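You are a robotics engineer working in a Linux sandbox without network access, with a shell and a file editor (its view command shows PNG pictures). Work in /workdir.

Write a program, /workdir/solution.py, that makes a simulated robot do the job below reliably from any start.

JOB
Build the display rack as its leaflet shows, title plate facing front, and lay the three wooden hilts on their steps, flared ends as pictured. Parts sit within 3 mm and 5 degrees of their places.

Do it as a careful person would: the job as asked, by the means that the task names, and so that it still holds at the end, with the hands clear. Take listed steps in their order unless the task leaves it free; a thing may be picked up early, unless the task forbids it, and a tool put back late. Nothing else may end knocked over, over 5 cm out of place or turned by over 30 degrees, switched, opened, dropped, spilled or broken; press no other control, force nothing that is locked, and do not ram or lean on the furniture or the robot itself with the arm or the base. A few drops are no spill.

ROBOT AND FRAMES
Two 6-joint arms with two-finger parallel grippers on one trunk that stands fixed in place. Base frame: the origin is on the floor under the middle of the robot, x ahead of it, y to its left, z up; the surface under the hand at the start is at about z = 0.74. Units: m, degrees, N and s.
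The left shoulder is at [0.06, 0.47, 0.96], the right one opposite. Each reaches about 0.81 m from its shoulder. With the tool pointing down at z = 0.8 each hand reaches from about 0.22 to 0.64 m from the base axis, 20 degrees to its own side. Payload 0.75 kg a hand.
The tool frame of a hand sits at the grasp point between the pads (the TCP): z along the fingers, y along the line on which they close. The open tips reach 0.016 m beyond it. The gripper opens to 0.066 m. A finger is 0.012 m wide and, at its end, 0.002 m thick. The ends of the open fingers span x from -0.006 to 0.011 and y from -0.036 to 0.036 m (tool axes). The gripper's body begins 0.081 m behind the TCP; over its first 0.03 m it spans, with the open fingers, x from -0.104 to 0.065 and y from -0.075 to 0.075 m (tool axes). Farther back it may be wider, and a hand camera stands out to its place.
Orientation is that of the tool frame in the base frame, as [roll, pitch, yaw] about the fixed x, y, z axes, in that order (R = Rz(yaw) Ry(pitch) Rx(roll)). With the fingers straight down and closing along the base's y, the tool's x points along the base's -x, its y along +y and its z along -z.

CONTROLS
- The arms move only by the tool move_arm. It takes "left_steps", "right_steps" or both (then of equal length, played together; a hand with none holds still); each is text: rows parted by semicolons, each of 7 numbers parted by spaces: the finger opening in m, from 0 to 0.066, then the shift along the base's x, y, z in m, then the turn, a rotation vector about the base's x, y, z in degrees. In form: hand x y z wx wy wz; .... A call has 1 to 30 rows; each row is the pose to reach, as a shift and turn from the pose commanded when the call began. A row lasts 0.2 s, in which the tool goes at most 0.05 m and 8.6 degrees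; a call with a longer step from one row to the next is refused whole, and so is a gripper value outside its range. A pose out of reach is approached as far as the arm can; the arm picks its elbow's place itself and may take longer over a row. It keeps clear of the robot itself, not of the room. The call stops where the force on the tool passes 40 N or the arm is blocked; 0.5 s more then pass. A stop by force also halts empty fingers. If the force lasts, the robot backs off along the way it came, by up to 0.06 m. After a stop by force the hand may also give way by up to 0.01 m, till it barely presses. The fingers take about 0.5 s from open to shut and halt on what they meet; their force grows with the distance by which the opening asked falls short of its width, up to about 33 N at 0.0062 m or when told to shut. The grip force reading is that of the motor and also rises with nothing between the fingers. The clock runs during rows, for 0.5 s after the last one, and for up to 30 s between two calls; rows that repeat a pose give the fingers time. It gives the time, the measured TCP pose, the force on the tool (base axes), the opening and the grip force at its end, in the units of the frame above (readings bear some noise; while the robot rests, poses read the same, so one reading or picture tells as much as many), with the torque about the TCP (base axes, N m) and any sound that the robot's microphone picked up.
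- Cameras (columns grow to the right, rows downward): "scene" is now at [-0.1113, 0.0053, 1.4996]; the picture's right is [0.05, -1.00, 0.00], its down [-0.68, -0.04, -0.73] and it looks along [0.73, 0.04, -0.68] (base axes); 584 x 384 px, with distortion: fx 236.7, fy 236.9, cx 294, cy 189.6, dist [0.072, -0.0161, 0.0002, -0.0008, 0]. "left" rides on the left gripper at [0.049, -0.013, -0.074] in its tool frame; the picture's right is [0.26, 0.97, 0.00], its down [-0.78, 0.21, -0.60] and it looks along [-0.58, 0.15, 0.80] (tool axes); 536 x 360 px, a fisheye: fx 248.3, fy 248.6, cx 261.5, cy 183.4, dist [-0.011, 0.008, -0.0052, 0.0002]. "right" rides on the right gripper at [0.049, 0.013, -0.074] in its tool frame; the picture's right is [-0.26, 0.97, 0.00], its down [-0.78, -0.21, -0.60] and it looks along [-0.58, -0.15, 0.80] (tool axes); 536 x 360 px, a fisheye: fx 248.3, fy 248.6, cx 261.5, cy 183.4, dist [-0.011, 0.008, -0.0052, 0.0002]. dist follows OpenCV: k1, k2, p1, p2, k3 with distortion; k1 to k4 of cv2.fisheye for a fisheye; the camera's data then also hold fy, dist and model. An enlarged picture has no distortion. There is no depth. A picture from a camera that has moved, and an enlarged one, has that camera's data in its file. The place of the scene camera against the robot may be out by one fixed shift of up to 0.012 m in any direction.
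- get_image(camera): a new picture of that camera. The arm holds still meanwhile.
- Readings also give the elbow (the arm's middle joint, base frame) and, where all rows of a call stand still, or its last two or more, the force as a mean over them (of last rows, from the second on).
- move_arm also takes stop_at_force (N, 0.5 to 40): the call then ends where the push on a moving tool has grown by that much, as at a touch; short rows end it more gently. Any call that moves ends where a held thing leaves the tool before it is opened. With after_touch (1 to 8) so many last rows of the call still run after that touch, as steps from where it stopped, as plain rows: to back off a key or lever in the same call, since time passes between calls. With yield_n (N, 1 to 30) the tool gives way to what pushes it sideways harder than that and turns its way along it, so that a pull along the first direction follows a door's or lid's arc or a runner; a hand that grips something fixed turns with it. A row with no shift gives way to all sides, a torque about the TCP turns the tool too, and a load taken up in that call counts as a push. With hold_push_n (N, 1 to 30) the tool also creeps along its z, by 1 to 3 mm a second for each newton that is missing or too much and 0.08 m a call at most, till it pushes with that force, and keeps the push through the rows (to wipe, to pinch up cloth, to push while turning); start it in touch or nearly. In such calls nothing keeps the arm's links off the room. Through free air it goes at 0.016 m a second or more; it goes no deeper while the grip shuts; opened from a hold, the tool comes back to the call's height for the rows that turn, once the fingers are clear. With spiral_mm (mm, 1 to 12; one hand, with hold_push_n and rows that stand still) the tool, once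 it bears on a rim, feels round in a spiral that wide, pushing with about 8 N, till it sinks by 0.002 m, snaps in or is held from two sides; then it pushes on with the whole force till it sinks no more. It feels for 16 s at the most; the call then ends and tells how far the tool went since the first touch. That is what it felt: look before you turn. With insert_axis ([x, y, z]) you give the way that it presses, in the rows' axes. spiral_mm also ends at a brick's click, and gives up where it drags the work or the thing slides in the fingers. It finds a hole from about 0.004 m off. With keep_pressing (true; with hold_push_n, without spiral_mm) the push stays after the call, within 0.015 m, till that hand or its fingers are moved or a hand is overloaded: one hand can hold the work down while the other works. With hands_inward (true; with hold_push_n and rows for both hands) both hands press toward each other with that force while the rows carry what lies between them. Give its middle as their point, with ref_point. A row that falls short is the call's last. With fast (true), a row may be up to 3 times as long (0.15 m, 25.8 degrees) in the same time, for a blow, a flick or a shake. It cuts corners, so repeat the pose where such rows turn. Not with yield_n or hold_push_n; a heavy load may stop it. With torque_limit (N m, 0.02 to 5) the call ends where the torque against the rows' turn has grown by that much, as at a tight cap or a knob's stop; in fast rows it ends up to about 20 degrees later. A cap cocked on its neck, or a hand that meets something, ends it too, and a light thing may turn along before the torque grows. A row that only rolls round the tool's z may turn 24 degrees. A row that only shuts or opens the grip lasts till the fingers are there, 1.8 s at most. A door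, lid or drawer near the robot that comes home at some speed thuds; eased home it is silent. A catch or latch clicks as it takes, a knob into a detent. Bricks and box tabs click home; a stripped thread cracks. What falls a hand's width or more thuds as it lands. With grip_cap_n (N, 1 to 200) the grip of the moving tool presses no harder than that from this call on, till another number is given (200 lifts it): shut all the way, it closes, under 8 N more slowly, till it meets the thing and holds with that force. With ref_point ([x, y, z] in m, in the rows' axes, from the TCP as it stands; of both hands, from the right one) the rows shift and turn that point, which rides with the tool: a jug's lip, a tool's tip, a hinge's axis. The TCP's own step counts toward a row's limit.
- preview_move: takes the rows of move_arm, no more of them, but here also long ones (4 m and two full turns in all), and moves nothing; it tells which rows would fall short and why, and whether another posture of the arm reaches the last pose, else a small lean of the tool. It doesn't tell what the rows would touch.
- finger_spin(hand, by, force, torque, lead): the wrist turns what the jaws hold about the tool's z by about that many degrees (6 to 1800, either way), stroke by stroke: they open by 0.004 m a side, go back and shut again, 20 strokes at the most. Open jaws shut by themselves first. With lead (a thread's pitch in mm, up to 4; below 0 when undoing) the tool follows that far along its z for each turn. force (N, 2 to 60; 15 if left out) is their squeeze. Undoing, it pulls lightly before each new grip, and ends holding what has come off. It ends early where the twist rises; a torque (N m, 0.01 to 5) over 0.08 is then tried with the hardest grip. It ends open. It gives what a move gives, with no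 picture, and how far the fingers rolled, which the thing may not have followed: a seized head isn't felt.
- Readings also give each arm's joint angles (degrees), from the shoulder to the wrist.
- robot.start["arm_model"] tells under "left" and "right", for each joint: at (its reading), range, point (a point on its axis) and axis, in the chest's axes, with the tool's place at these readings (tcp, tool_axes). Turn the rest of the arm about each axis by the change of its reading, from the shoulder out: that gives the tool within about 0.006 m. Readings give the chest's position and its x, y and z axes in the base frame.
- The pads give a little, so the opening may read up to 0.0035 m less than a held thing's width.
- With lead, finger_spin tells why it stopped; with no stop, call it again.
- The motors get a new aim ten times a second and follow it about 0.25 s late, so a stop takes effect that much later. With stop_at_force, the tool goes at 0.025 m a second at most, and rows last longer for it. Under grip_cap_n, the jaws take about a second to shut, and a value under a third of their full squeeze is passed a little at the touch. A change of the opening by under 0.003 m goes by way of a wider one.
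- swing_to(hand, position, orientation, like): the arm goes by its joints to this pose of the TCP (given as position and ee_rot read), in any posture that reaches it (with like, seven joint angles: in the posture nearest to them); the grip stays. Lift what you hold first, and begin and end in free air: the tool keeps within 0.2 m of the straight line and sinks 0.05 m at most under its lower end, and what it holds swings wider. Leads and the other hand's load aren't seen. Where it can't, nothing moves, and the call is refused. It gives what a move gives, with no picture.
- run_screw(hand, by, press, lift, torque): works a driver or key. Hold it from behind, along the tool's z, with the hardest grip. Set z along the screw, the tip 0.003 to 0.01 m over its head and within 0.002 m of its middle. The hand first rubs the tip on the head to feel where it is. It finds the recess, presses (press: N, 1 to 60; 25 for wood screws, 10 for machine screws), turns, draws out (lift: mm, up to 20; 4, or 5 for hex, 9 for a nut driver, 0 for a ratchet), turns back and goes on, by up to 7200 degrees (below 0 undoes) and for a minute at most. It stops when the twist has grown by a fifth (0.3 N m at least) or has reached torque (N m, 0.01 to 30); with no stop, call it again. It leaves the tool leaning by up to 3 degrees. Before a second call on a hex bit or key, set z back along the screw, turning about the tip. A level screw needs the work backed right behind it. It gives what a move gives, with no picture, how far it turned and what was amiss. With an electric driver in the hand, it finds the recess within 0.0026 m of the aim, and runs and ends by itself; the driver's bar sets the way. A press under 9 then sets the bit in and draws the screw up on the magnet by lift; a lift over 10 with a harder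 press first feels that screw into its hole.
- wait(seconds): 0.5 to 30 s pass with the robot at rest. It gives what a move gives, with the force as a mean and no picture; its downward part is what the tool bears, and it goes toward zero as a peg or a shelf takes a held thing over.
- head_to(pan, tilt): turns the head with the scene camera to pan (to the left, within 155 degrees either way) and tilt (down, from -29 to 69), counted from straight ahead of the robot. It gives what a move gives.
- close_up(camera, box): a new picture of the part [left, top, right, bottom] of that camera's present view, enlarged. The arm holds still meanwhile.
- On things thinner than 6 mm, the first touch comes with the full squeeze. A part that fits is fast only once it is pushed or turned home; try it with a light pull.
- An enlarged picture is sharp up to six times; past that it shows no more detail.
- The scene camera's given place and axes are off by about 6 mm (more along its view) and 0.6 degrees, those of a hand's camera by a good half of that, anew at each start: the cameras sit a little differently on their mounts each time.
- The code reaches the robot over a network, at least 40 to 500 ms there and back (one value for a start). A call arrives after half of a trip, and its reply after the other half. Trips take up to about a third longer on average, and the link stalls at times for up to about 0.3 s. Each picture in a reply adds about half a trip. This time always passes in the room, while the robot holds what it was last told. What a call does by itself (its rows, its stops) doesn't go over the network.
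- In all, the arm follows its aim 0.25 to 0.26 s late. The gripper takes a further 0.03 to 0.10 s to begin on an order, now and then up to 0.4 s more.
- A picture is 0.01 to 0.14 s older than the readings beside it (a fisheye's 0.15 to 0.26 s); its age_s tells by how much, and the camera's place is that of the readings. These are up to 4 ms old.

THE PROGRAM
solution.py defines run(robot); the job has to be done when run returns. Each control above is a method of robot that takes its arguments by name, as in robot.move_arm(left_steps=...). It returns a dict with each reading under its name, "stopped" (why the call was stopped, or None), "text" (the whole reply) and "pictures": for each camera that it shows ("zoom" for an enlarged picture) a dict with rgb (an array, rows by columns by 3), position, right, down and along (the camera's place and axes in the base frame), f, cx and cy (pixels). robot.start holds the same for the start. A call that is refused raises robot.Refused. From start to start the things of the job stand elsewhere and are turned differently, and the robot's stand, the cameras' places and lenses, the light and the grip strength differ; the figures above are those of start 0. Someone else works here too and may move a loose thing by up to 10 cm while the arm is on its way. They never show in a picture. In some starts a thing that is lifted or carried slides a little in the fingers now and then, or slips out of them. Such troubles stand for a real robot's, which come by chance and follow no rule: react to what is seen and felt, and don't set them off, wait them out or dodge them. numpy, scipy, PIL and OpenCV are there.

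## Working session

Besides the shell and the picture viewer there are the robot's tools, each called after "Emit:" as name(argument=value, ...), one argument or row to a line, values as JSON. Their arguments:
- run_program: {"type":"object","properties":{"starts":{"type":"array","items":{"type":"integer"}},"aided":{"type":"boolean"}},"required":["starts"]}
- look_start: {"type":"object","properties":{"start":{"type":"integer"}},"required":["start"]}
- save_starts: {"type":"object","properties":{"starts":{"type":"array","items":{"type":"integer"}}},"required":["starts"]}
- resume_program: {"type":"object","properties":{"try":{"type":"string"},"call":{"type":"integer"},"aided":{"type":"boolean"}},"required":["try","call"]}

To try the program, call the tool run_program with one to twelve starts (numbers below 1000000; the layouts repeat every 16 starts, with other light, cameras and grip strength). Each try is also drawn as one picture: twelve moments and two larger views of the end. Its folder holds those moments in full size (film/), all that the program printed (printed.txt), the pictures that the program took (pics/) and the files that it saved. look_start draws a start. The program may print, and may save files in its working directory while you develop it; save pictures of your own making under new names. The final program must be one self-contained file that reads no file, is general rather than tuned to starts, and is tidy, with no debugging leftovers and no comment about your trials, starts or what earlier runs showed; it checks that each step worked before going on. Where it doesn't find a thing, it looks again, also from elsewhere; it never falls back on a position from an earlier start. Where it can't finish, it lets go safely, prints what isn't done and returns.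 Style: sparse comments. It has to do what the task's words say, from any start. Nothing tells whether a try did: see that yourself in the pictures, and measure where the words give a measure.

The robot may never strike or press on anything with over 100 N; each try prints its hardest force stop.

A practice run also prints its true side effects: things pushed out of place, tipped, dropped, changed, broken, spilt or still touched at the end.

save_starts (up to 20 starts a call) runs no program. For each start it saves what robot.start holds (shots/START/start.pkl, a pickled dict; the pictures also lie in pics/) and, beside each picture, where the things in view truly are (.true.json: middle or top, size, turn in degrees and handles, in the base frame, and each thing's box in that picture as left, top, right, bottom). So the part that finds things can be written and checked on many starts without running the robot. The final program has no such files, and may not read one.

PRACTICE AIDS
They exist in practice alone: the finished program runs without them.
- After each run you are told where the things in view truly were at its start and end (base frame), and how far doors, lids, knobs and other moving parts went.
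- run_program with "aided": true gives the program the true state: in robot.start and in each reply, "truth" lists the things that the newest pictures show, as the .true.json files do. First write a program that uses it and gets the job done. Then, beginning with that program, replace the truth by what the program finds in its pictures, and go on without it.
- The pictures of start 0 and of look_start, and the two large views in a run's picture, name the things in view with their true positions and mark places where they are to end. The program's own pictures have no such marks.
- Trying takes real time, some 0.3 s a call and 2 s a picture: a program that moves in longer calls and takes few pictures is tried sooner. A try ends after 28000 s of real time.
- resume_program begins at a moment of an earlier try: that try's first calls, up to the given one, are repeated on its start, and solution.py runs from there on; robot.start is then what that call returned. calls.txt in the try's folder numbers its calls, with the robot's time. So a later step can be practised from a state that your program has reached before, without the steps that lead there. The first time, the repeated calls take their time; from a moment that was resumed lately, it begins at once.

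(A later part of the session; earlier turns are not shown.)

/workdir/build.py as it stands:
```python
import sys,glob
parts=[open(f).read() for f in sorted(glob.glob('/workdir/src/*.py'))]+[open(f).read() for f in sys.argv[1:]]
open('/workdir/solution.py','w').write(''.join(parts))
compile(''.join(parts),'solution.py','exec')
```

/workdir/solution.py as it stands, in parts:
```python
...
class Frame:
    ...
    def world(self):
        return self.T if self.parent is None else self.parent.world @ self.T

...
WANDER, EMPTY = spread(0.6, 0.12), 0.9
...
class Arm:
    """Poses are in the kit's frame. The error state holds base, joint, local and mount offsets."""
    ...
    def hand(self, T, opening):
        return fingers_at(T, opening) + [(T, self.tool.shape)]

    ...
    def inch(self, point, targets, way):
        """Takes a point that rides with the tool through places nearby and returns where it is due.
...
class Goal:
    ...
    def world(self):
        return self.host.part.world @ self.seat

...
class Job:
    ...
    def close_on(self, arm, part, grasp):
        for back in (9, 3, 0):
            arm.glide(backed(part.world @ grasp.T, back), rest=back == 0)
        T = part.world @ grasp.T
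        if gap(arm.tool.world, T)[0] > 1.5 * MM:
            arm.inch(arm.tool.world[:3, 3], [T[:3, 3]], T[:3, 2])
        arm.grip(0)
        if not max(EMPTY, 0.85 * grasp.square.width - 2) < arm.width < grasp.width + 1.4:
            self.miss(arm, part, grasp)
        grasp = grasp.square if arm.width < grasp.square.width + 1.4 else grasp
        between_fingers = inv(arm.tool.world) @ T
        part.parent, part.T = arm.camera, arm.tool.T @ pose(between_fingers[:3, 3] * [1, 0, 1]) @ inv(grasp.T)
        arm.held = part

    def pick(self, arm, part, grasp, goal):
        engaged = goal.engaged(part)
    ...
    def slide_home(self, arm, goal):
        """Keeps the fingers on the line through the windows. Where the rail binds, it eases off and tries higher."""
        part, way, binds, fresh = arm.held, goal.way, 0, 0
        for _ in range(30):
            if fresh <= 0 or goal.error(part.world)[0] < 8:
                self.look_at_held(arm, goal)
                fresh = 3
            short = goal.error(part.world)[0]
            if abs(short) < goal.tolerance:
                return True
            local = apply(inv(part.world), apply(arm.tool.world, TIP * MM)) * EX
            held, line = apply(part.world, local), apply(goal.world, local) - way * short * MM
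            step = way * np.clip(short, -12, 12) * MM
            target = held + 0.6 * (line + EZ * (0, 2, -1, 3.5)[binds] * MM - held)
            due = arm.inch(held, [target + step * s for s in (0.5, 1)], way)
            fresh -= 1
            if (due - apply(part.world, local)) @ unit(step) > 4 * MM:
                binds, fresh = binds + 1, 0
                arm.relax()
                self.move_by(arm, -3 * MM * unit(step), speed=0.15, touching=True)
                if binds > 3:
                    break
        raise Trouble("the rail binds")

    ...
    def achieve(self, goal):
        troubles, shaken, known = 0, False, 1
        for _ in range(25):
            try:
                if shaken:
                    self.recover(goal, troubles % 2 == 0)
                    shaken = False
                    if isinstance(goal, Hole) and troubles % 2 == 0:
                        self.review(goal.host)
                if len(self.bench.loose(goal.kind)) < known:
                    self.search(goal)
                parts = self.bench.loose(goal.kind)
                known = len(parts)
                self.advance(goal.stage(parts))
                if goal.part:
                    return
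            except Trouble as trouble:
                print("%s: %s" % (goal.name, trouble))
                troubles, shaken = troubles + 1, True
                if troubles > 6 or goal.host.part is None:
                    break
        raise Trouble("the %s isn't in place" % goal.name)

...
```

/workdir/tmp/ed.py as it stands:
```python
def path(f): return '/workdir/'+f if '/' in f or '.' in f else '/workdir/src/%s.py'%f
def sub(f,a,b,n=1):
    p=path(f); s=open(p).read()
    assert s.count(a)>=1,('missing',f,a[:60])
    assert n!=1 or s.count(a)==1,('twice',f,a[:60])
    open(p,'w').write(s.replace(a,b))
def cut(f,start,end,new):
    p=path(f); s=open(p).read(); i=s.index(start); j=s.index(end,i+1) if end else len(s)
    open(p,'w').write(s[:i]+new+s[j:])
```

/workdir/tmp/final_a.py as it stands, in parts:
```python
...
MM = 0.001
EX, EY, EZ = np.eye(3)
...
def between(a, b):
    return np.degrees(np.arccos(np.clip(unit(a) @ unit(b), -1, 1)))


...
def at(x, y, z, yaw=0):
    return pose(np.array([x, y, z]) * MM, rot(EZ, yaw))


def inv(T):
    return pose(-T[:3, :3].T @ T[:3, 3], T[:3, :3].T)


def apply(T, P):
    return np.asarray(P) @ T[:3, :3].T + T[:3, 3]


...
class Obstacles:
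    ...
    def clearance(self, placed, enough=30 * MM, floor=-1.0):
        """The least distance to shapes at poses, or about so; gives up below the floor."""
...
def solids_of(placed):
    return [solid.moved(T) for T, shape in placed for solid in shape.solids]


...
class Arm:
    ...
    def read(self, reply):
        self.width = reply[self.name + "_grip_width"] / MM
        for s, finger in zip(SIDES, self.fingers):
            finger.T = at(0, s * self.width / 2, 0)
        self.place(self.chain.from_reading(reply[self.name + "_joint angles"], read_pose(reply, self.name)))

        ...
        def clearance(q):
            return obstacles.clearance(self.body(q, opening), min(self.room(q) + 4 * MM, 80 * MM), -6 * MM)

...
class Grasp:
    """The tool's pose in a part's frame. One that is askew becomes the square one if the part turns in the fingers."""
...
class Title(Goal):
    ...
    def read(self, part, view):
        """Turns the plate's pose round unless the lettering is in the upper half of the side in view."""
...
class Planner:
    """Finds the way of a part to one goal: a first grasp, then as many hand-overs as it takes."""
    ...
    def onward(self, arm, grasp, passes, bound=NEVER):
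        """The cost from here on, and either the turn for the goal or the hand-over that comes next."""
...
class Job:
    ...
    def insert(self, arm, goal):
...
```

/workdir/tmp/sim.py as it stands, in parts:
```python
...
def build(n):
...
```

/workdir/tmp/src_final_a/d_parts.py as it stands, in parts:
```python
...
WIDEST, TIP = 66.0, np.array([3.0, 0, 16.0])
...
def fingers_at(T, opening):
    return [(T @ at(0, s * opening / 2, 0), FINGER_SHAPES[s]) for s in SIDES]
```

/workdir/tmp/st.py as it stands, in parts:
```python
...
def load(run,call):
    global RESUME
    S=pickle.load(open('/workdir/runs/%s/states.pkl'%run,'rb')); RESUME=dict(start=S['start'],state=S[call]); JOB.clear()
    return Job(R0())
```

```bash
cd /workdir; grep -n "FINGER_SHAPES\b.*=\|^TIP" -B9 -A3 src/d_parts.py | sed -n 1,40p; grep -n "def clearance" -A22 src/*.py | cut -d- -f3- ; cat > tmp/t13.py <<'E'
import sys,re,time; sys.path.insert(0,'tmp')
from st import *
for run,n in(('027_start43',297),('029_start56',287),('030_start56',388),('030_start56',428),('028_start49',0),('030_start59',0)):
    tr=open('runs/%s/trace.txt'%run).read(); hs=[int(x) for x in re.findall(r'right peg t=\d+\n hand_over (\d+)',tr)]; h=max(x for x in hs if x<n) if n else hs[0]
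    j=load(run,h); g=j.goals[3]; arm=next(a for a in j.arms.values() if a.held); P=Planner(j.bench,j.arms,g); mine=Grasp(inv(arm.held.world)@arm.tool.world,arm.width+1)
    c,(X,gr)=P.onward(arm,mine,1); own=Obstacles(g.kind.shape.solids); oth=Obstacles(solids_of(fingers_at(mine.T,arm.width)))
    def w(o,T): return next((round(x,1) for x in np.arange(26,9,-0.3) if o.clearance(fingers_at(T,x),MM,0)<=0),0)
    print(run,h,'tip',(apply(gr.T,TIP*MM)*1000).round(),'z.axis %.0f'%between(gr.T[:3,2],EZ),'x.axis %.0f'%between(gr.T[:3,0],EZ))
    print('  along peg',[(d,float(w(own,at(0,0,d)@gr.T)),float(w(oth,at(0,0,d)@gr.T))) for d in(-5,-4,-3,-2,-1,0,1,2,3,4,5)])
    print('  deeper',[(d,float(w(own,gr.T@at(0,0,d)))) for d in(-2,2,4,6)])
E
./py tmp/t13.py
```

```text
122-    s.solid([(x, y - side * 13, z) for x, z in camera for y in (-12, 12)])
123-    return s.solid([(x, y, z) for x, z in motor for y in (-25, 25)])
124-
125-
126-def nominal_mount(side):
127-    return camera_pose(dict(position=[0.0485, -0.013 * side, -0.0742], right=[0.26 * side, 0.966, 0],
128-                            down=[-0.775, 0.207 * side, -0.6], along=[-0.58, 0.153 * side, 0.8]))
129-
130-
131:FINGER_SHAPES = {side: finger_shape(side) for side in SIDES}
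132-PALM_SHAPES = {side: palm_shape(side) for side in SIDES}
133-
134-

        """The least distance to shapes at poses, or about so; gives up below the floor."""
        for T, shape in placed:
            for solid in shape.solids:
                rough = np.maximum.reduceat(self.n @ apply(T, solid.centre) + self.d, self.first) - solid.radius
                near = np.flatnonzero(rough < enough)
                mine = solid.moved(T) if len(near) else None
                for i in near[np.argsort(rough[near])]:
                    other = self.solids[i]
                    if mine.distance(other.centre) - other.radius < enough:
                        enough = min(enough, other.distance(mine.skin).min(), mine.distance(other.skin).min())
                        if enough < floor:
                            return enough
        return enough


def solids_of(placed):
    return [solid.moved(T) for T, shape in placed for solid in shape.solids]


def carried(sigma, X):
    """The covariance of a pose at X in a frame whose own pose has that spread."""
    A = np.kron(np.eye(2), X[:3, :3].T)

src/e_arm.py:321:        def clearance(q):
            return obstacles.clearance(self.body(q, opening), min(self.room(q) + 4 * MM, 80 * MM), -6 * MM)

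        def free(a, b):
            sweep, s = max(np.abs(b - a) @ [0.7, 0.7, 0.5, 0.25, 0.25, 0.12], 1e-6), 0.0
            while s < 1:
                room = clearance(a + s * (b - a))
                if room < need:
                    return False
                s += (room - need + 15 * MM) / sweep
            return True

        def exits(q):
            T, near = self.tool_at(q), clearance(q)
            inward = unit((apply(self.base, self.chain.shoulder) - T[:3, 3]) * [1, 1, 0])
            found = [([q], near)]
            for length, way in itertools.product((0.04, 0.09, 0.16, 0.24), (EZ, -T[:3, 2], unit(EZ + inward))):
                path = self.line(shifted(T, length * way), T)
                if path is not None and np.abs(path[-1] - q).max() < 1.2:
                    rooms = [clearance(p) for p in path[::2] + path[-1:]]
                    if min(rooms) > min(near, margin) - 2.5 * MM:
                        found.append(([q] + path, rooms[-1]))
            return found
027_start43 284 tip [ 0.  3. 34.] z.axis 120 x.axis 30
  along peg [(-5, 19.1, 0.0), (-4, 17.3, 0.0), (-3, 15.2, 0.0), (-2, 13.4, 0.0), (-1, 11.3, 0.0), (0, 11.3, 0.0), (1, 11.3, 0.0), (2, 11.3, 0.0), (3, 11.9, 0.0), (4, 12.5, 0.0), (5, 13.1, 17.3)]
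  deeper [(-2, 11.3), (2, 11.0), (4, 11.3), (6, 12.5)]
029_start56 274 tip [ 4. -0. 36.] z.axis 90 x.axis 180
  along peg [(-5, 17.9, 0.0), (-4, 15.8, 0.0), (-3, 14.0, 0.0), (-2, 11.9, 0.0), (-1, 10.7, 0.0), (0, 10.7, 0.0), (1, 10.7, 0.0), (2, 11.3, 0.0), (3, 11.9, 14.9), (4, 12.5, 17.6), (5, 13.1, 19.1)]
  deeper [(-2, 11.3), (2, 10.4), (4, 10.1), (6, 10.1)]
030_start56 374 tip [ 4. -0. 36.] z.axis 90 x.axis 180
  along peg [(-5, 17.9, 0.0), (-4, 15.8, 0.0), (-3, 14.0, 0.0), (-2, 11.9, 0.0), (-1, 10.7, 0.0), (0, 10.7, 0.0), (1, 10.7, 0.0), (2, 11.3, 0.0), (3, 11.9, 14.9), (4, 12.5, 15.8), (5, 13.1, 19.1)]
  deeper [(-2, 11.3), (2, 10.4), (4, 10.1), (6, 10.1)]
030_start56 413 tip [-0. -3. 34.] z.axis 120 x.axis 30
  along peg [(-5, 19.1, 0.0), (-4, 17.3, 0.0), (-3, 15.2, 0.0), (-2, 13.4, 0.0), (-1, 11.3, 0.0), (0, 11.3, 0.0), (1, 11.3, 0.0), (2, 11.3, 0.0), (3, 11.9, 0.0), (4, 12.5, 0.0), (5, 13.1, 16.7)]
  deeper [(-2, 11.3), (2, 11.0), (4, 11.3), (6, 12.5)]
028_start49 258 tip [-3. -3. 36.] z.axis 90 x.axis 180
  along peg [(-5, 17.6, 0.0), (-4, 15.8, 0.0), (-3, 13.7, 0.0), (-2, 11.9, 0.0), (-1, 10.7, 0.0), (0, 10.7, 0.0), (1, 10.7, 0.0), (2, 11.3, 0.0), (3, 11.9, 0.0), (4, 12.5, 0.0), (5, 13.1, 14.6)]
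  deeper [(-2, 11.0), (2, 10.4), (4, 10.1), (6, 10.1)]
030_start59 290 tip [-3. -3. 36.] z.axis 90 x.axis 180
  along peg [(-5, 17.6, 0.0), (-4, 15.8, 0.0), (-3, 13.7, 0.0), (-2, 11.9, 0.0), (-1, 10.7, 0.0), (0, 10.7, 0.0), (1, 10.7, 0.0), (2, 11.3, 0.0), (3, 11.9, 0.0), (4, 12.5, 14.9), (5, 13.1, 17.9)]
  deeper [(-2, 11.0), (2, 10.4), (4, 10.1), (6, 10.1)]
```

```bash
cd /workdir; cat > tmp/e.py <<'E'
from ed import *
sub('i_job','''        arm.grip(0)
        if not max(EMPTY''','''        arm.grip(0)
        other_tips = apply(inv(T) @ self.arms[-arm.side].tool.world, TIP * MM) / MM - TIP
        if arm.width > grasp.width + 1.4 and np.linalg.norm(other_tips) < 22:
            # The fingers may have shut on those of the other hand.
            T = T @ at(-2.5 * np.sign(other_tips[0]), 0, 0)
            arm.grip(grasp.opening)
            arm.inch(arm.tool.world[:3, 3], [T[:3, 3]], T[:3, 1])
            arm.grip(0)
        if not max(EMPTY''')
sub('i_job','for _ in range(25):','for _ in range(30):')
sub('i_job','troubles > 6','troubles > 8')
E
./py tmp/e.py; ./py build.py; awk 'length>120' solution.py | wc -l; cat > tmp/t14.py <<'E'
import sys; sys.path.insert(0,'tmp')
import sim
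from sim import *
_g=Arm.grip; N=[]
def grip(s,o):
    _g(s,o)
    if o==0 and s.arms[-s.side].held:
        p=s.arms[-s.side].held; print('tip in part',(apply(inv(p.world)@s.tool.world,TIP*MM)*1000).round(1),'giver',(apply(inv(p.world)@s.arms[-s.side].tool.world,TIP*MM)*1000).round(1))
        if not N: s.width=17.5
        N.append(1)
Arm.grip=grip
j=build(int(sys.argv[1])); sim.LINE=[]
for g in j.goals[:4]: j.achieve(g)
print('ok',sim.LINE[-2:])
E
(./py tmp/t14.py 11 > tmp/sa.txt 2>&1 &); ./py tmp/t14.py 2; sleep 3; cat tmp/sa.txt
```

```text
0
tip in part [ 7.   0.  34.1] giver [-12.2  -0.   22.2]
tip in part [ 0.   3.5 34.5] giver [-0.  -2.8 50.2]
ok ['R[tilt 71 az   29 camz -0.3 bend 99 w11 p[ 0  1 36]]', '-> tilt 60 az   90 camz -0.9 bend 1.61 wrist 1.03 room 5.8']
e_arm.py:161: UserWarning: Gimbal lock detected. Setting third angle to zero since it is not possible to uniquely determine all angles.
tip in part [ 2.8  2.8 36.5] giver [-2.4 -1.4 50.2]
tip in part [ 2.8  2.8 34. ] giver [-2.4 -1.4 50.2]
ok ['R[tilt 72 az  108 camz 0.3 bend 82 w11 p[ 1  1 36]]', '-> tilt 90 az   60 camz 0.6 bend 1.26 wrist 0.97 room 2.0']
```

```bash
cd /workdir; cp solution.py tmp/final_b.py; cp -r src tmp/src_final_b
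```

```text
(no output)
```

Emit:
run_program(
  starts=[105,106,108,110,111,112],
)

```text
start 105: the program ran to its end; ended at 1853 s after 1089 calls; force stops 0; side effects: none; picture: runs/035_start105/film.png
truly, at the start (base frame, m): stepped upright middle [0.663, 0.175, 0.805], turned -90.0 degrees; stepped upright middle [0.663, 0.245, 0.805], turned -90.0 degrees; oak tie rail middle [0.79, -0.409, 0.759], turned -77.0 degrees; locking peg middle [0.468, 0.267, 0.782], turned 71.0 degrees; locking peg middle [0.492, 0.16, 0.782], turned -173.0 degrees; hilt saddle middle [0.656, 0.421, 0.748], turned 91.0 degrees; hilt saddle middle [0.585, 0.409, 0.748], turned -114.0 degrees; hilt saddle middle [0.465, 0.08, 0.767], turned 2.0 degrees; hilt saddle middle [0.45, 0.028, 0.767], turned 110.0 degrees; hilt saddle middle [0.454, 0.143, 0.768], turned 9.0 degrees; hilt saddle middle [0.779, 0.294, 0.767], turned -138.0 degrees; brass title plate middle [0.453, -0.04, 0.767], turned -90.0 degrees; cream wooden hilt middle [0.558, -0.35, 0.774], turned -90.0 degrees; red wooden hilt middle [0.633, -0.35, 0.774], turned -90.0 degrees; brown wooden hilt middle [0.483, -0.35, 0.774], turned -90.0 degrees; walnut plinth middle [0.605, -0.04, 0.761], turned -90.0 degrees
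truly, at the end (base frame, m): stepped upright middle [0.618, 0.03, 0.808], turned -90.0 degrees; stepped upright middle [0.618, -0.11, 0.808], turned -90.0 degrees; oak tie rail middle [0.665, -0.041, 0.817], turned -90.0 degrees; locking peg middle [0.666, -0.132, 0.834], turned -94.0 degrees; locking peg middle [0.665, 0.05, 0.834], turned 110.0 degrees; hilt saddle middle [0.618, 0.03, 0.835], turned -90.0 degrees; hilt saddle middle [0.618, -0.11, 0.835], turned -90.0 degrees; hilt saddle middle [0.568, -0.111, 0.805], turned -90.0 degrees; hilt saddle middle [0.668, -0.11, 0.865], turned 90.0 degrees; hilt saddle middle [0.668, 0.03, 0.865], turned 90.0 degrees; hilt saddle middle [0.568, 0.029, 0.805], turned -90.0 degrees; brass title plate middle [0.522, -0.04, 0.778], turned -90.0 degrees; cream wooden hilt middle [0.568, -0.041, 0.826], turned -90.0 degrees; red wooden hilt middle [0.618, -0.041, 0.856], turned -90.0 degrees; brown wooden hilt middle [0.668, -0.04, 0.886], turned -90.0 degrees
right peg: the peg wasn't caught
left saddle of step 2: the right arm doesn't reach the place
The rack is built.

start 106: the program ran to its end; ended at 1173 s after 786 calls; force stops 0; side effects: none; picture: runs/035_start106/film.png
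truly, at the start (base frame, m): stepped upright middle [0.513, 0.225, 0.805], turned -90.0 degrees; stepped upright middle [0.513, 0.295, 0.805], turned -90.0 degrees; oak tie rail middle [0.628, -0.357, 0.759], turned -56.0 degrees; locking peg middle [0.341, 0.237, 0.782], turned 10.0 degrees; locking peg middle [0.604, 0.396, 0.782], turned 126.0 degrees; hilt saddle middle [0.282, 0.139, 0.767], turned 39.0 degrees; hilt saddle middle [0.425, 0.456, 0.755], turned 110.0 degrees; hilt saddle middle [0.282, 0.429, 0.767], turned 21.0 degrees; hilt saddle middle [0.439, 0.378, 0.767], turned 16.0 degrees; hilt saddle middle [0.3, 0.194, 0.768], turned 157.0 degrees; hilt saddle middle [0.283, 0.28, 0.768], turned -33.0 degrees; brass title plate middle [0.303, 0.01, 0.767], turned -90.0 degrees; cream wooden hilt middle [0.408, -0.3, 0.774], turned -90.0 degrees; red wooden hilt middle [0.483, -0.3, 0.774], turned -90.0 degrees; brown wooden hilt middle [0.333, -0.3, 0.774], turned -90.0 degrees; walnut plinth middle [0.456, 0.01, 0.761], turned -90.0 degrees
truly, at the end (base frame, m): stepped upright middle [0.468, 0.08, 0.808], turned -90.0 degrees; stepped upright middle [0.469, -0.06, 0.808], turned -90.0 degrees; oak tie rail middle [0.515, 0.011, 0.817], turned 90.0 degrees; locking peg middle [0.516, -0.08, 0.834], turned 40.0 degrees; locking peg middle [0.515, 0.101, 0.834], turned -9.0 degrees; hilt saddle middle [0.518, 0.081, 0.865], turned 90.0 degrees; hilt saddle middle [0.519, -0.059, 0.865], turned -90.0 degrees; hilt saddle middle [0.468, 0.08, 0.835], turned -90.0 degrees; hilt saddle middle [0.418, 0.08, 0.805], turned 90.0 degrees; hilt saddle middle [0.469, -0.06, 0.835], turned 90.0 degrees; hilt saddle middle [0.419, -0.06, 0.805], turned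 90.0 degrees; brass title plate middle [0.372, 0.01, 0.778], turned -90.0 degrees; cream wooden hilt middle [0.418, 0.01, 0.826], turned -90.0 degrees; red wooden hilt middle [0.469, 0.01, 0.856], turned -90.0 degrees; brown wooden hilt middle [0.518, 0.01, 0.886], turned -90.0 degrees
The rack is built.

start 108: the program ran to its end; ended at 1304 s after 853 calls; force stops 0; side effects: none; picture: runs/035_start108/film.png
truly, at the start (base frame, m): stepped upright middle [0.513, 0.175, 0.805], turned -90.0 degrees; stepped upright middle [0.513, 0.245, 0.805], turned -90.0 degrees; oak tie rail middle [0.635, -0.346, 0.759], turned -25.0 degrees; locking peg middle [0.304, 0.346, 0.782], turned 49.0 degrees; locking peg middle [0.613, 0.304, 0.782], turned -99.0 degrees; hilt saddle middle [0.449, 0.358, 0.767], turned -55.0 degrees; hilt saddle middle [0.586, 0.409, 0.748], turned 152.0 degrees; hilt saddle middle [0.292, 0.193, 0.767], turned 107.0 degrees; hilt saddle middle [0.314, 0.065, 0.767], turned -55.0 degrees; hilt saddle middle [0.39, 0.235, 0.768], turned -90.0 degrees; hilt saddle middle [0.509, 0.345, 0.767], turned -76.0 degrees; brass title plate middle [0.303, -0.04, 0.767], turned -90.0 degrees; cream wooden hilt middle [0.408, -0.35, 0.774], turned -90.0 degrees; red wooden hilt middle [0.483, -0.35, 0.774], turned -90.0 degrees; brown wooden hilt middle [0.333, -0.35, 0.774], turned -90.0 degrees; walnut plinth middle [0.455, -0.04, 0.761], turned -90.0 degrees
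truly, at the end (base frame, m): stepped upright middle [0.468, 0.03, 0.808], turned -90.0 degrees; stepped upright middle [0.469, -0.11, 0.808], turned -90.0 degrees; oak tie rail middle [0.515, -0.041, 0.817], turned 90.0 degrees; locking peg middle [0.516, -0.132, 0.834], turned -159.0 degrees; locking peg middle [0.515, 0.05, 0.834], turned 137.0 degrees; hilt saddle middle [0.418, -0.11, 0.805], turned 90.0 degrees; hilt saddle middle [0.468, -0.11, 0.835], turned 90.0 degrees; hilt saddle middle [0.418, 0.03, 0.805], turned -90.0 degrees; hilt saddle middle [0.519, -0.11, 0.865], turned -89.0 degrees; hilt saddle middle [0.518, 0.029, 0.865], turned -90.0 degrees; hilt saddle middle [0.468, 0.03, 0.835], turned -90.0 degrees; brass title plate middle [0.372, -0.041, 0.778], turned -90.0 degrees; cream wooden hilt middle [0.418, -0.041, 0.826], turned -90.0 degrees; red wooden hilt middle [0.468, -0.042, 0.856], turned -90.0 degrees; brown wooden hilt middle [0.518, -0.041, 0.886], turned -90.0 degrees
The rack is built.

start 110: the program ran to its end; ended at 4012 s after 1149 calls; force stops 0; side effects: none; picture: runs/035_start110/film.png
truly, at the start (base frame, m): stepped upright middle [0.513, 0.175, 0.805], turned -90.0 degrees; stepped upright middle [0.513, 0.245, 0.805], turned -90.0 degrees; oak tie rail middle [0.657, -0.338, 0.759], turned 18.0 degrees; locking peg middle [0.629, 0.228, 0.782], turned -59.0 degrees; locking peg middle [0.401, 0.264, 0.782], turned 13.0 degrees; hilt saddle middle [0.302, 0.115, 0.767], turned 137.0 degrees; hilt saddle middle [0.446, 0.21, 0.767], turned -83.0 degrees; hilt saddle middle [0.328, 0.339, 0.767], turned 101.0 degrees; hilt saddle middle [0.629, 0.334, 0.767], turned -22.0 degrees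; hilt saddle middle [0.476, 0.406, 0.756], turned 180.0 degrees; hilt saddle middle [0.355, 0.397, 0.755], turned -88.0 degrees; brass title plate middle [0.303, -0.04, 0.767], turned -90.0 degrees; cream wooden hilt middle [0.408, -0.35, 0.774], turned -90.0 degrees; red wooden hilt middle [0.483, -0.35, 0.774], turned -90.0 degrees; brown wooden hilt middle [0.333, -0.35, 0.774], turned -90.0 degrees; walnut plinth middle [0.455, -0.04, 0.761], turned -90.0 degrees
truly, at the end (base frame, m): stepped upright middle [0.468, 0.03, 0.808], turned -90.0 degrees; stepped upright middle [0.469, -0.11, 0.808], turned -90.0 degrees; oak tie rail middle [0.515, -0.04, 0.817], turned 90.0 degrees; locking peg middle [0.515, 0.051, 0.834], turned -89.0 degrees; locking peg middle [0.516, -0.131, 0.834], turned 27.0 degrees; hilt saddle middle [0.519, -0.11, 0.865], turned 91.0 degrees; hilt saddle middle [0.419, -0.11, 0.805], turned 90.0 degrees; hilt saddle middle [0.469, -0.11, 0.835], turned 90.0 degrees; hilt saddle middle [0.518, 0.031, 0.865], turned -90.0 degrees; hilt saddle middle [0.468, 0.03, 0.835], turned 90.0 degrees; hilt saddle middle [0.355, 0.397, 0.755], turned -88.0 degrees; brass title plate middle [0.303, -0.04, 0.767], turned -90.0 degrees; cream wooden hilt middle [0.408, -0.35, 0.774], turned -90.0 degrees; red wooden hilt middle [0.483, -0.35, 0.774], turned -90.0 degrees; brown wooden hilt middle [0.333, -0.35, 0.774], turned -90.0 degrees
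left saddle of step 1: no saddle is to be found
left saddle of step 1: no saddle is to be found
left saddle of step 1: no saddle is to be found
left saddle of step 1: no saddle is to be found
left saddle of step 1: no saddle is to be found
left saddle of step 1: no saddle is to be found
left saddle of step 1: no saddle is to be found
left saddle of step 1: no saddle is to be found
left saddle of step 1: no saddle is to be found
Stopped: the left saddle of step 1 isn't in place. Not done: left saddle of step 1, title plate, cream hilt, red hilt, brown hilt.

start 111: the program ran to its end; ended at 1528 s after 815 calls; force stops 0; side effects: none; picture: runs/035_start111/film.png
truly, at the start (base frame, m): stepped upright middle [0.563, 0.225, 0.805], turned -90.0 degrees; stepped upright middle [0.563, 0.295, 0.805], turned -90.0 degrees; oak tie rail middle [0.618, -0.295, 0.769], turned -90.0 degrees; locking peg middle [0.645, 0.404, 0.782], turned 62.0 degrees; locking peg middle [0.411, 0.314, 0.782], turned -130.0 degrees; hilt saddle middle [0.358, 0.409, 0.767], turned 132.0 degrees; hilt saddle middle [0.305, 0.253, 0.748], turned 42.0 degrees; hilt saddle middle [0.478, 0.455, 0.748], turned -68.0 degrees; hilt saddle middle [0.475, 0.374, 0.767], turned -138.0 degrees; hilt saddle middle [0.418, 0.388, 0.767], turned -138.0 degrees; hilt saddle middle [0.664, 0.339, 0.767], turned -58.0 degrees; brass title plate middle [0.353, 0.01, 0.767], turned -90.0 degrees; cream wooden hilt middle [0.458, -0.3, 0.774], turned -90.0 degrees; red wooden hilt middle [0.533, -0.3, 0.774], turned -90.0 degrees; brown wooden hilt middle [0.383, -0.3, 0.774], turned -90.0 degrees; walnut plinth middle [0.506, 0.01, 0.761], turned -90.0 degrees
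truly, at the end (base frame, m): stepped upright middle [0.518, -0.059, 0.808], turned -90.0 degrees; stepped upright middle [0.518, 0.08, 0.808], turned -90.0 degrees; oak tie rail middle [0.565, 0.01, 0.817], turned -90.0 degrees; locking peg middle [0.565, 0.101, 0.834], turned -63.0 degrees; locking peg middle [0.565, -0.081, 0.834], turned 64.0 degrees; hilt saddle middle [0.518, -0.059, 0.835], turned 90.0 degrees; hilt saddle middle [0.468, 0.08, 0.805], turned -90.0 degrees; hilt saddle middle [0.568, -0.059, 0.865], turned -90.0 degrees; hilt saddle middle [0.518, 0.08, 0.835], turned -90.0 degrees; hilt saddle middle [0.568, 0.08, 0.865], turned 90.0 degrees; hilt saddle middle [0.468, -0.059, 0.805], turned 90.0 degrees; brass title plate middle [0.422, 0.01, 0.778], turned -90.0 degrees; cream wooden hilt middle [0.468, 0.009, 0.826], turned -90.0 degrees; red wooden hilt middle [0.518, 0.009, 0.856], turned -90.0 degrees; brown wooden hilt middle [0.568, 0.009, 0.886], turned -90.0 degrees
right upright: the left arm was stopped: stopped in row 5 (left hand): the held thing left the tool; the commanded pose is now the measured one
The rack is built.

start 112: the program ran to its end; ended at 995 s after 766 calls; force stops 0; side effects: none; picture: runs/035_start112/film.png
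truly, at the start (base frame, m): stepped upright middle [0.513, 0.275, 0.805], turned -90.0 degrees; stepped upright middle [0.513, 0.345, 0.805], turned -90.0 degrees; oak tie rail middle [0.606, -0.305, 0.759], turned -122.0 degrees; locking peg middle [0.337, 0.307, 0.782], turned -108.0 degrees; locking peg middle [0.39, 0.445, 0.782], turned -73.0 degrees; hilt saddle middle [0.284, 0.264, 0.768], turned 83.0 degrees; hilt saddle middle [0.292, 0.161, 0.767], turned -70.0 degrees; hilt saddle middle [0.45, 0.516, 0.754], turned 179.0 degrees; hilt saddle middle [0.649, 0.289, 0.767], turned -85.0 degrees; hilt saddle middle [0.569, 0.472, 0.767], turned 2.0 degrees; hilt saddle middle [0.5, 0.473, 0.767], turned 59.0 degrees; brass title plate middle [0.303, 0.06, 0.767], turned -90.0 degrees; cream wooden hilt middle [0.408, -0.25, 0.774], turned -90.0 degrees; red wooden hilt middle [0.483, -0.25, 0.774], turned -90.0 degrees; brown wooden hilt middle [0.333, -0.25, 0.774], turned -90.0 degrees; walnut plinth middle [0.456, 0.06, 0.761], turned -90.0 degrees
truly, at the end (base frame, m): stepped upright middle [0.468, -0.01, 0.808], turned -90.0 degrees; stepped upright middle [0.468, 0.13, 0.808], turned -90.0 degrees; oak tie rail middle [0.515, 0.06, 0.817], turned -90.0 degrees; locking peg middle [0.515, -0.031, 0.834], turned 118.0 degrees; locking peg middle [0.515, 0.151, 0.834], turned 110.0 degrees; hilt saddle middle [0.518, 0.131, 0.865], turned -90.0 degrees; hilt saddle middle [0.468, -0.01, 0.835], turned 90.0 degrees; hilt saddle middle [0.418, 0.13, 0.805], turned 90.0 degrees; hilt saddle middle [0.468, 0.131, 0.835], turned -90.0 degrees; hilt saddle middle [0.418, -0.01, 0.805], turned 90.0 degrees; hilt saddle middle [0.518, -0.01, 0.865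], turned -90.0 degrees; brass title plate middle [0.372, 0.06, 0.778], turned -90.0 degrees; cream wooden hilt middle [0.418, 0.06, 0.826], turned -90.0 degrees; red wooden hilt middle [0.468, 0.06, 0.856], turned -90.0 degrees; brown wooden hilt middle [0.518, 0.06, 0.886], turned -90.0 degrees
The rack is built.
```

```bash
cd /workdir && cmp solution.py tmp/final_b.py && echo same && wc -l solution.py && ls runs | tail -12 && ls runs/035_start110 && tail -30 runs/035_start110/printed.txt && ls runs/035_start110/pics | wc -l && nproc
```

```text
same
2651 solution.py
033_start25
033_start9
034_start107
034_start109
034_start114
034_start115
035_start105
035_start106
035_start108
035_start110
035_start111
035_start112
calls.txt
film
film.png
pics
printed.txt
solution.py
left saddle of step 1: no saddle is to be found
left saddle of step 1: no saddle is to be found
left saddle of step 1: no saddle is to be found
left saddle of step 1: no saddle is to be found
left saddle of step 1: no saddle is to be found
left saddle of step 1: no saddle is to be found
left saddle of step 1: no saddle is to be found
left saddle of step 1: no saddle is to be found
left saddle of step 1: no saddle is to be found
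Stopped: the left saddle of step 1 isn't in place. Not done: left saddle of step 1, title plate, cream hilt, red hilt, brown hilt.
980
2
```

```bash
cd /workdir && cat src/g_find.py
```

```text
# ---------------------------------------------------------------- finding parts

class Overhead(View):
    """What one eye saw of a rectangle of the table, redrawn as if it looked straight down."""

    def __init__(self, views, low, high, pitch):
        self.eye, self.pitch = views[0].frame.world[:3, 3], pitch
        x, y = np.meshgrid(np.arange(low[0], high[0], pitch), np.arange(high[1], low[1], -pitch))
        P = np.dstack([x, y, 0 * x])
        rgb, seen = np.zeros(P.shape, np.float32), np.zeros(x.shape, np.uint8)
        for view in views:
            uv = view.project(P)
            here = view.inside(uv, 2)
            blur = round(0.3 * pitch * view.f[0] / self.eye[2], 1)
            rgb[here], seen[here] = lookup(view.smooth(blur * (blur > 0.5)), uv[here]), 1
        super().__init__(dict(rgb=rgb, f=self.eye[2] / pitch, cx=(self.eye[0] - low[0]) / pitch,
                              cy=(high[1] - self.eye[1]) / pitch), Frame(pose(self.eye, np.diag([1.0, -1, -1]))))
        self.ground, self.seen = P, cv2.erode(seen, np.ones((5, 5), np.uint8))

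    def showing(self, things):
        """A mask that leaves out what these things cover."""
        P = self.ground[1::3, 1::3]
        covered = hidden(self.eye, P.reshape(-1, 3), things).reshape(P.shape[:2]).astype(np.uint8)
        covered = cv2.resize(covered, tuple(self.size), interpolation=cv2.INTER_NEAREST)
        return 1 - cv2.dilate(covered, np.ones((3, 3), np.uint8))

    def prepare(self, likeness):
        """Edge strength near each pixel for 16 directions, first of either sign and then darker inside."""
        self.alike = cv2.dilate(likeness.astype(np.float32), np.ones((5, 5), np.uint8)) * self.seen
        level = np.log(self.image + 12)
        gx, gy = (cv2.Sobel(level, cv2.CV_32F, i, 1 - i, scale=1 / 8) for i in (1, 0))
        xx, xy, yy = ((a * b).mean(-1) for a, b in ((gx, gx), (gx, gy), (gy, gy)))
        maps = np.zeros((2, 16) + self.seen.shape, np.float32)
        for k in range(16):
            c, s = np.float32([np.cos(k * np.pi / 8), np.sin(k * np.pi / 8)])
            along = c * c * xx + 2 * c * s * xy + s * s * yy
            edge = along / (along + 5 * (xx + yy - along) + 0.04 ** 2) * self.alike
            for signed, e in enumerate((edge, edge * ((c * gx + s * gy).sum(-1) > 0))):
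                maps[signed, k] = cv2.GaussianBlur(e, (0, 0), 0.9)
        self.maps = maps.ravel()
        return self

    def scores(self, shape, T, reach, spacing):
        """How well the edges of a shape fit at each shift of up to so many pixels."""
        thing = Frame(T, shape=shape)
        m = Marks(self, thing, [thing], spacing)
        steps, (w, h) = np.arange(-reach, reach + 1), self.size
        if len(m) < 8:
            return np.zeros((len(steps), len(steps)))
        turn = np.rint(np.arctan2(m.normal[:, 1], m.normal[:, 0]) * 8 / np.pi).astype(int) % 16
        index = (turn + 16 * (m.sign != 0)) * w * h + np.rint(m.uv).astype(int) @ [1, w]
        found = self.maps.take(index[:, None] + (steps[:, None] * w + steps).ravel(), mode="clip")
        return (m.weight @ found / (m.weight.sum() + 2)).reshape(len(steps), -1)

    def proposals(self, kind, poses, spots, reach):
        """Scores and poses of the best fits round each spot, the best first."""
        out, n = [], int(reach / self.pitch) + 1
        for spot in spots:
            u, v = np.rint(self.project(spot)).astype(int)
            if self.alike[max(v - n, 0):v + n, max(u - n, 0):u + n].sum() * self.pitch ** 2 < 0.3 * kind.radius ** 2:
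                continue
            starts = [shifted(T, spot) for T in poses]
            all_scores = np.array([self.scores(kind.shape, T, n, kind.radius / self.pitch / 4) for T in starts])
            for _ in range(6):
                k, i, j = np.unravel_index(all_scores.argmax(), all_scores.shape)
                scale = self.pitch * (1 - apply(starts[k], kind.centre)[2] / self.eye[2])
                out.append((all_scores[k, i, j], shifted(starts[k], np.array([j - n, n - i, 0]) * scale)))
                all_scores[:, max(i - 3, 0):i + 4, max(j - 3, 0):j + 4] = 0
        return sorted(out, key=lambda p: -p[0])


def grid(low, high, step):
    x, y = (np.linspace(a, b, 1 + max(1, int(np.ceil((b - a) / step)))) for a, b in zip(low[:2], high[:2]))
    return np.array([(a, b, 0) for a in (x[1:] + x[:-1]) / 2 for b in (y[1:] + y[:-1]) / 2])


FLAT, TUMBLED, FALLEN = spread([2, 2, 0.4], [0.4, 0.4, 5]), spread(5, 7), spread([3, 7, 3], 4)
AREA = np.array([[-0.27, -0.56], [0.33, 0.54]])


class Part(Frame):
    def __init__(self, kind, T, sigma):
        super().__init__(T, None, kind.shape, kind.name)
        self.kind, self.placed, self.merit, self.misses = kind, False, 0.0, []
        self.loosen(sigma)

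    @property
    def centre(self):
        return apply(self.world, self.kind.centre)

    def near(self, other, distance):
        return np.linalg.norm(self.centre - other.centre) < distance

    def loosen(self, sigma):
        """A prior about the part's middle, in the kit's axes."""
        return self.expect(carried(sigma, shifted(self.world, -self.centre)))

    def repeats(self, T):
        """A cost for trying a grasp that is like one that failed."""
        return 3 * sum(gap(T, M)[1] < 25 for M in self.misses)

    def rate(self, fit):
        """The merit, from 0 to 1, tells how well the edges and the colour bear the pose out."""
        marks, self.merit = [m for m in fit.marks if m.thing is self], 0.0
        if marks:
            quality, count = fit.quality(self)
            whole = sum(len(Marks(m.view, self, [self])) for m in marks)
            alike = np.concatenate([np.maximum(*(self.kind.likeness(m.colours(2 * s * MM), m.view.mat) for s in SIDES))
                                    for m in marks])
            colour = max(2.0 * alike.mean(), 0.7 * (self.parent is not None))
            self.merit = quality * min(1, 2.5 * count / max(whole, 1), colour, count / 25)
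        return self.merit


class Bench:
    """What is known of the things on the table, in the kit's frame."""

    def __init__(self, robot):
        self.robot, self.kinds = robot, sorts()
        self.mat, self.room = Frame(shape=mat_shape()), Frame(shape=room_shape())
        self.plinth = Frame(shape=plinth_shape())
        self.plinth.play = spread([0.4, 0.4, 0.02], [0.01, 0.01, 0.1])
        self.parts, self.refuted, self.head, self.whole = [], [], None, None

    @property
    def things(self):
        return [self.mat, self.plinth] + self.parts

    @property
    def blockers(self):
        return self.things + [self.room]

    def obstacles(self, without=(), more=()):
        return Obstacles(solids_of([(t.world, t.shape) for t in self.blockers if t not in without] + list(more)))

    def loose(self, kind):
        return [p for p in self.parts if p.kind is kind and not p.placed]

    def missing(self, kind):
        return kind.count - sum(p.kind is kind for p in self.parts)

    def lose(self, part):
        self.parts.remove(part)
        part.kind.last_seen = part.centre

    def forget(self, parts):
        """Drops parts that may have been imagined. It takes a better fit to believe in them again."""
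        self.parts = [p for p in self.parts if p not in parts]
        self.refuted += parts

    def balance(self, views):
        """Notes the mat's colour in views from one eye."""
        P = grid((-0.17, -0.42), (0.29, 0.41), 0.02) + EZ * MM
        P = P[~hidden(views[0].frame.world[:3, 3], P, self.blockers + views[0].bystanders)]
        seen = np.vstack([lookup(v.image, uv)[v.inside(uv)] for v in views for uv in [v.project(P)]])
        for view in views:
            view.mat = np.median(seen if len(seen) > 10 else view.image.reshape(-1, 3), axis=0)

    def zooms(self, view, P):
        """Enlarged pictures from the head that cover these points."""
        uv = view.project(P)
        uv = uv[view.inside(uv)]
        tile, low, high = view.size * 0.58 * view.f[0] / view.size[0], uv.min(0), uv.max(0)
        counts = np.maximum(np.ceil(((high - low) / tile - 0.1) / 0.9), 1).astype(int)
        last = np.clip(high - tile, 0, view.size - tile)
        corners = map(np.array, itertools.product(*map(np.linspace, np.minimum(low, last), last, counts)))
        corners = [c for c in corners if ((uv >= c) & (uv < c + tile)).all(1).sum() > 3]
        boxes = [np.r_[c, c + tile].astype(int).tolist() for c in corners]
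        return [View(self.robot.close_up(camera="scene", box=box)["pictures"]["zoom"], view.frame) for box in boxes]

    def close_up(self, point, bystanders):
        """The sharpest picture from the head round this point."""
        reply = self.robot.close_up(camera="scene", box=self.whole.box(point))
        view = View(reply["pictures"]["zoom"], self.head.expect(spread(0.5, 0.04)))
        view.bystanders = bystanders
        return view

    def find_kit(self):
        """Fixes the kit's frame. Returns the pose of the robot's base in it."""
        kit = Shape(0)
        kit.rows, kit.solids = self.mat.shape.rows[:8] + self.plinth.shape.rows, self.plinth.shape.solids
        kit = Kind("kit", 1, kit, None, [], [], [])
        for pan, tilt in ((0, 47), (0, 40), (15, 52), (-15, 52)):
            self.robot.head_to(pan=pan, tilt=tilt)
            picture = self.robot.get_image(camera="scene")["pictures"]["scene"]
            guess = shifted(camera_pose(picture), [-0.5, 0, -0.752])
            self.head = Frame(guess)
            self.whole = View(picture, self.head)
            plan = Overhead([self.whole], (-0.55, -0.75), (0.6, 0.75), 0.004)
            plan.prepare(plan.seen)
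            poses = [at(0, 0, 0, yaw) for yaw in np.arange(-12, 13, 2)]
            for _, T in plan.proposals(kit, poses, grid((-0.21, -0.21), (0.21, 0.21), 0.14), 0.072)[:8]:
                self.head.T = inv(T) @ guess
                placing = carried(spread([4, 4, 2], [0.2, 0.2, 1.5]), self.head.T)
                self.head.expect(np.diag(spread(6, 0.6) ** 2) + placing)
                if Fit([self.whole], self.things, self.things, [self.head]).search().refine().quality()[0] > 0.42:
                    return self.head.T @ inv(camera_pose(picture))
        raise Trouble("the plinth is nowhere to be seen")

    def photograph(self, bystanders):
        views = self.zooms(self.whole, grid(*AREA, 0.04))
        for view in views:
            view.bystanders = bystanders
        self.head.expect(4 * self.head.cov + np.diag(spread(0.5, 0.05) ** 2))
        Fit(views, self.things, self.blockers, [self.head]).search(2).refine()
        self.balance(views)
        return views

    def supported(self, kind, T, eye):
        """The pose moved along the line of sight onto the plinth, the mat or the table."""
        centre = apply(T, kind.centre)
        for level, thing in ((PLINTH_TOP, self.plinth), (0.0, self.mat), (TABLE, None)):
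            move = (centre - eye) * level * MM / (centre[2] - eye[2])
            under = (centre + move) * [1, 1, 0] + EZ * (level - 1) * MM
            if thing is None or thing.shape.solids[0].distance(under) < 0:
                return shifted(T, move)

    def perched(self, kind, T, eye):
        """The pose moved up the line of sight till it is clear of what it may have fallen on."""
        obstacles, up = self.obstacles(), unit(eye - apply(T, kind.centre))
        poses = (shifted(T, mm * MM * up) for mm in range(0, 52, 4))
        return next((P for P in poses if obstacles.clearance([(P, kind.shape)], 0.0, -3 * MM) > -3 * MM), T)

    def examine(self, kind, T, views, sigma):
        part = Part(kind, T, sigma)
        part.rate(Fit(views, [part], self.blockers + [part], [part]).search(2, 400).refine((2.0, 0.9)))
        if part.merit > 0.45:
            afloat = self.obstacles().clearance([(part.world, part.shape)])
            part.merit -= 0.02 * max(afloat / MM - 3, 0)
        return part

    def overlaps(self, part):
        others = Obstacles(solids_of((p.world, p.shape) for p in self.parts + [self.plinth]))
        twin = any(p.near(part, 12 * MM) for p in self.parts)
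        printed = self.room.shape.solids[-1].distance(part.centre) < 2 * MM
        return twin or printed or (part.merit < 0.76 and others.clearance([(part.world, part.shape)], 0.0) < -3 * MM)

    def candidates(self, kind, views, area, downs, sigma):
        """Fitted guesses at parts of this kind in the area that lie with one of these sides down."""
        border = kind.radius + 0.06
        plan = Overhead(views, area[0] - border, area[1] + border, kind.pitch)
        known = [p for p in self.parts if p.kind.colour == kind.colour] + views[0].bystanders
        plan.prepare(kind.likeness(plan.image, views[0].mat) * plan.showing(known))
        step = np.clip(0.16 * plan.eye[2], 0.05, 0.12)
        proposals = plan.proposals(kind, kind.rests(downs), grid(*area, step), step / 2)
        found, tried, most = [], [], 14 + 5 * self.missing(kind)
        for score, T in proposals:
            T = self.supported(kind, T, plan.eye)
            centre = apply(T, kind.centre)
            rivals = sum(np.linalg.norm(centre - c) < 0.6 * kind.radius for c in tried)
            if score > max(0.22, 0.55 * proposals[0][0]) and rivals < 3 + len(downs) // 3 and len(tried) < most:
                tried.append(centre)
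                T = self.perched(kind, T, plan.eye) if sigma is TUMBLED else T
                found.append(self.examine(kind, T, views, sigma))
        return found

    def hunt(self, kinds, views, area=AREA, thorough=False, enough=0.6):
        """Adds the missing parts of these kinds, and those that could be taken for them, that the views show."""
        kinds = [k for k in self.kinds if any(k.colour == other.colour for other in kinds)]
        self.adopt([self.examine(k, T, views, spread([1, 1, 0.4], [0.4, 0.4, 1]))
                    for k in kinds if self.missing(k) for T in k.homes], max(enough, 0.6))
        found = []
        for kind in filter(self.missing, kinds):
            found += self.candidates(kind, views, area, kind.downs if thorough else kind.downs[:2], FLAT)
        self.adopt(found, max(enough, 0.7) if thorough else enough)
        for kind in filter(self.missing, kinds) if thorough else ():
            found += self.candidates(kind, views, area, kind.downs + kind.leanings(), TUMBLED)
        self.adopt(found, enough)

    def adopt(self, found, enough):
        for part in sorted(found, key=lambda p: -p.merit):
            doubted = sum(p.kind is part.kind and p.near(part, 15 * MM) for p in self.refuted)
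            if part.merit > enough + 0.1 * doubted and self.missing(part.kind) and not self.overlaps(part):
                self.parts.append(part)
```

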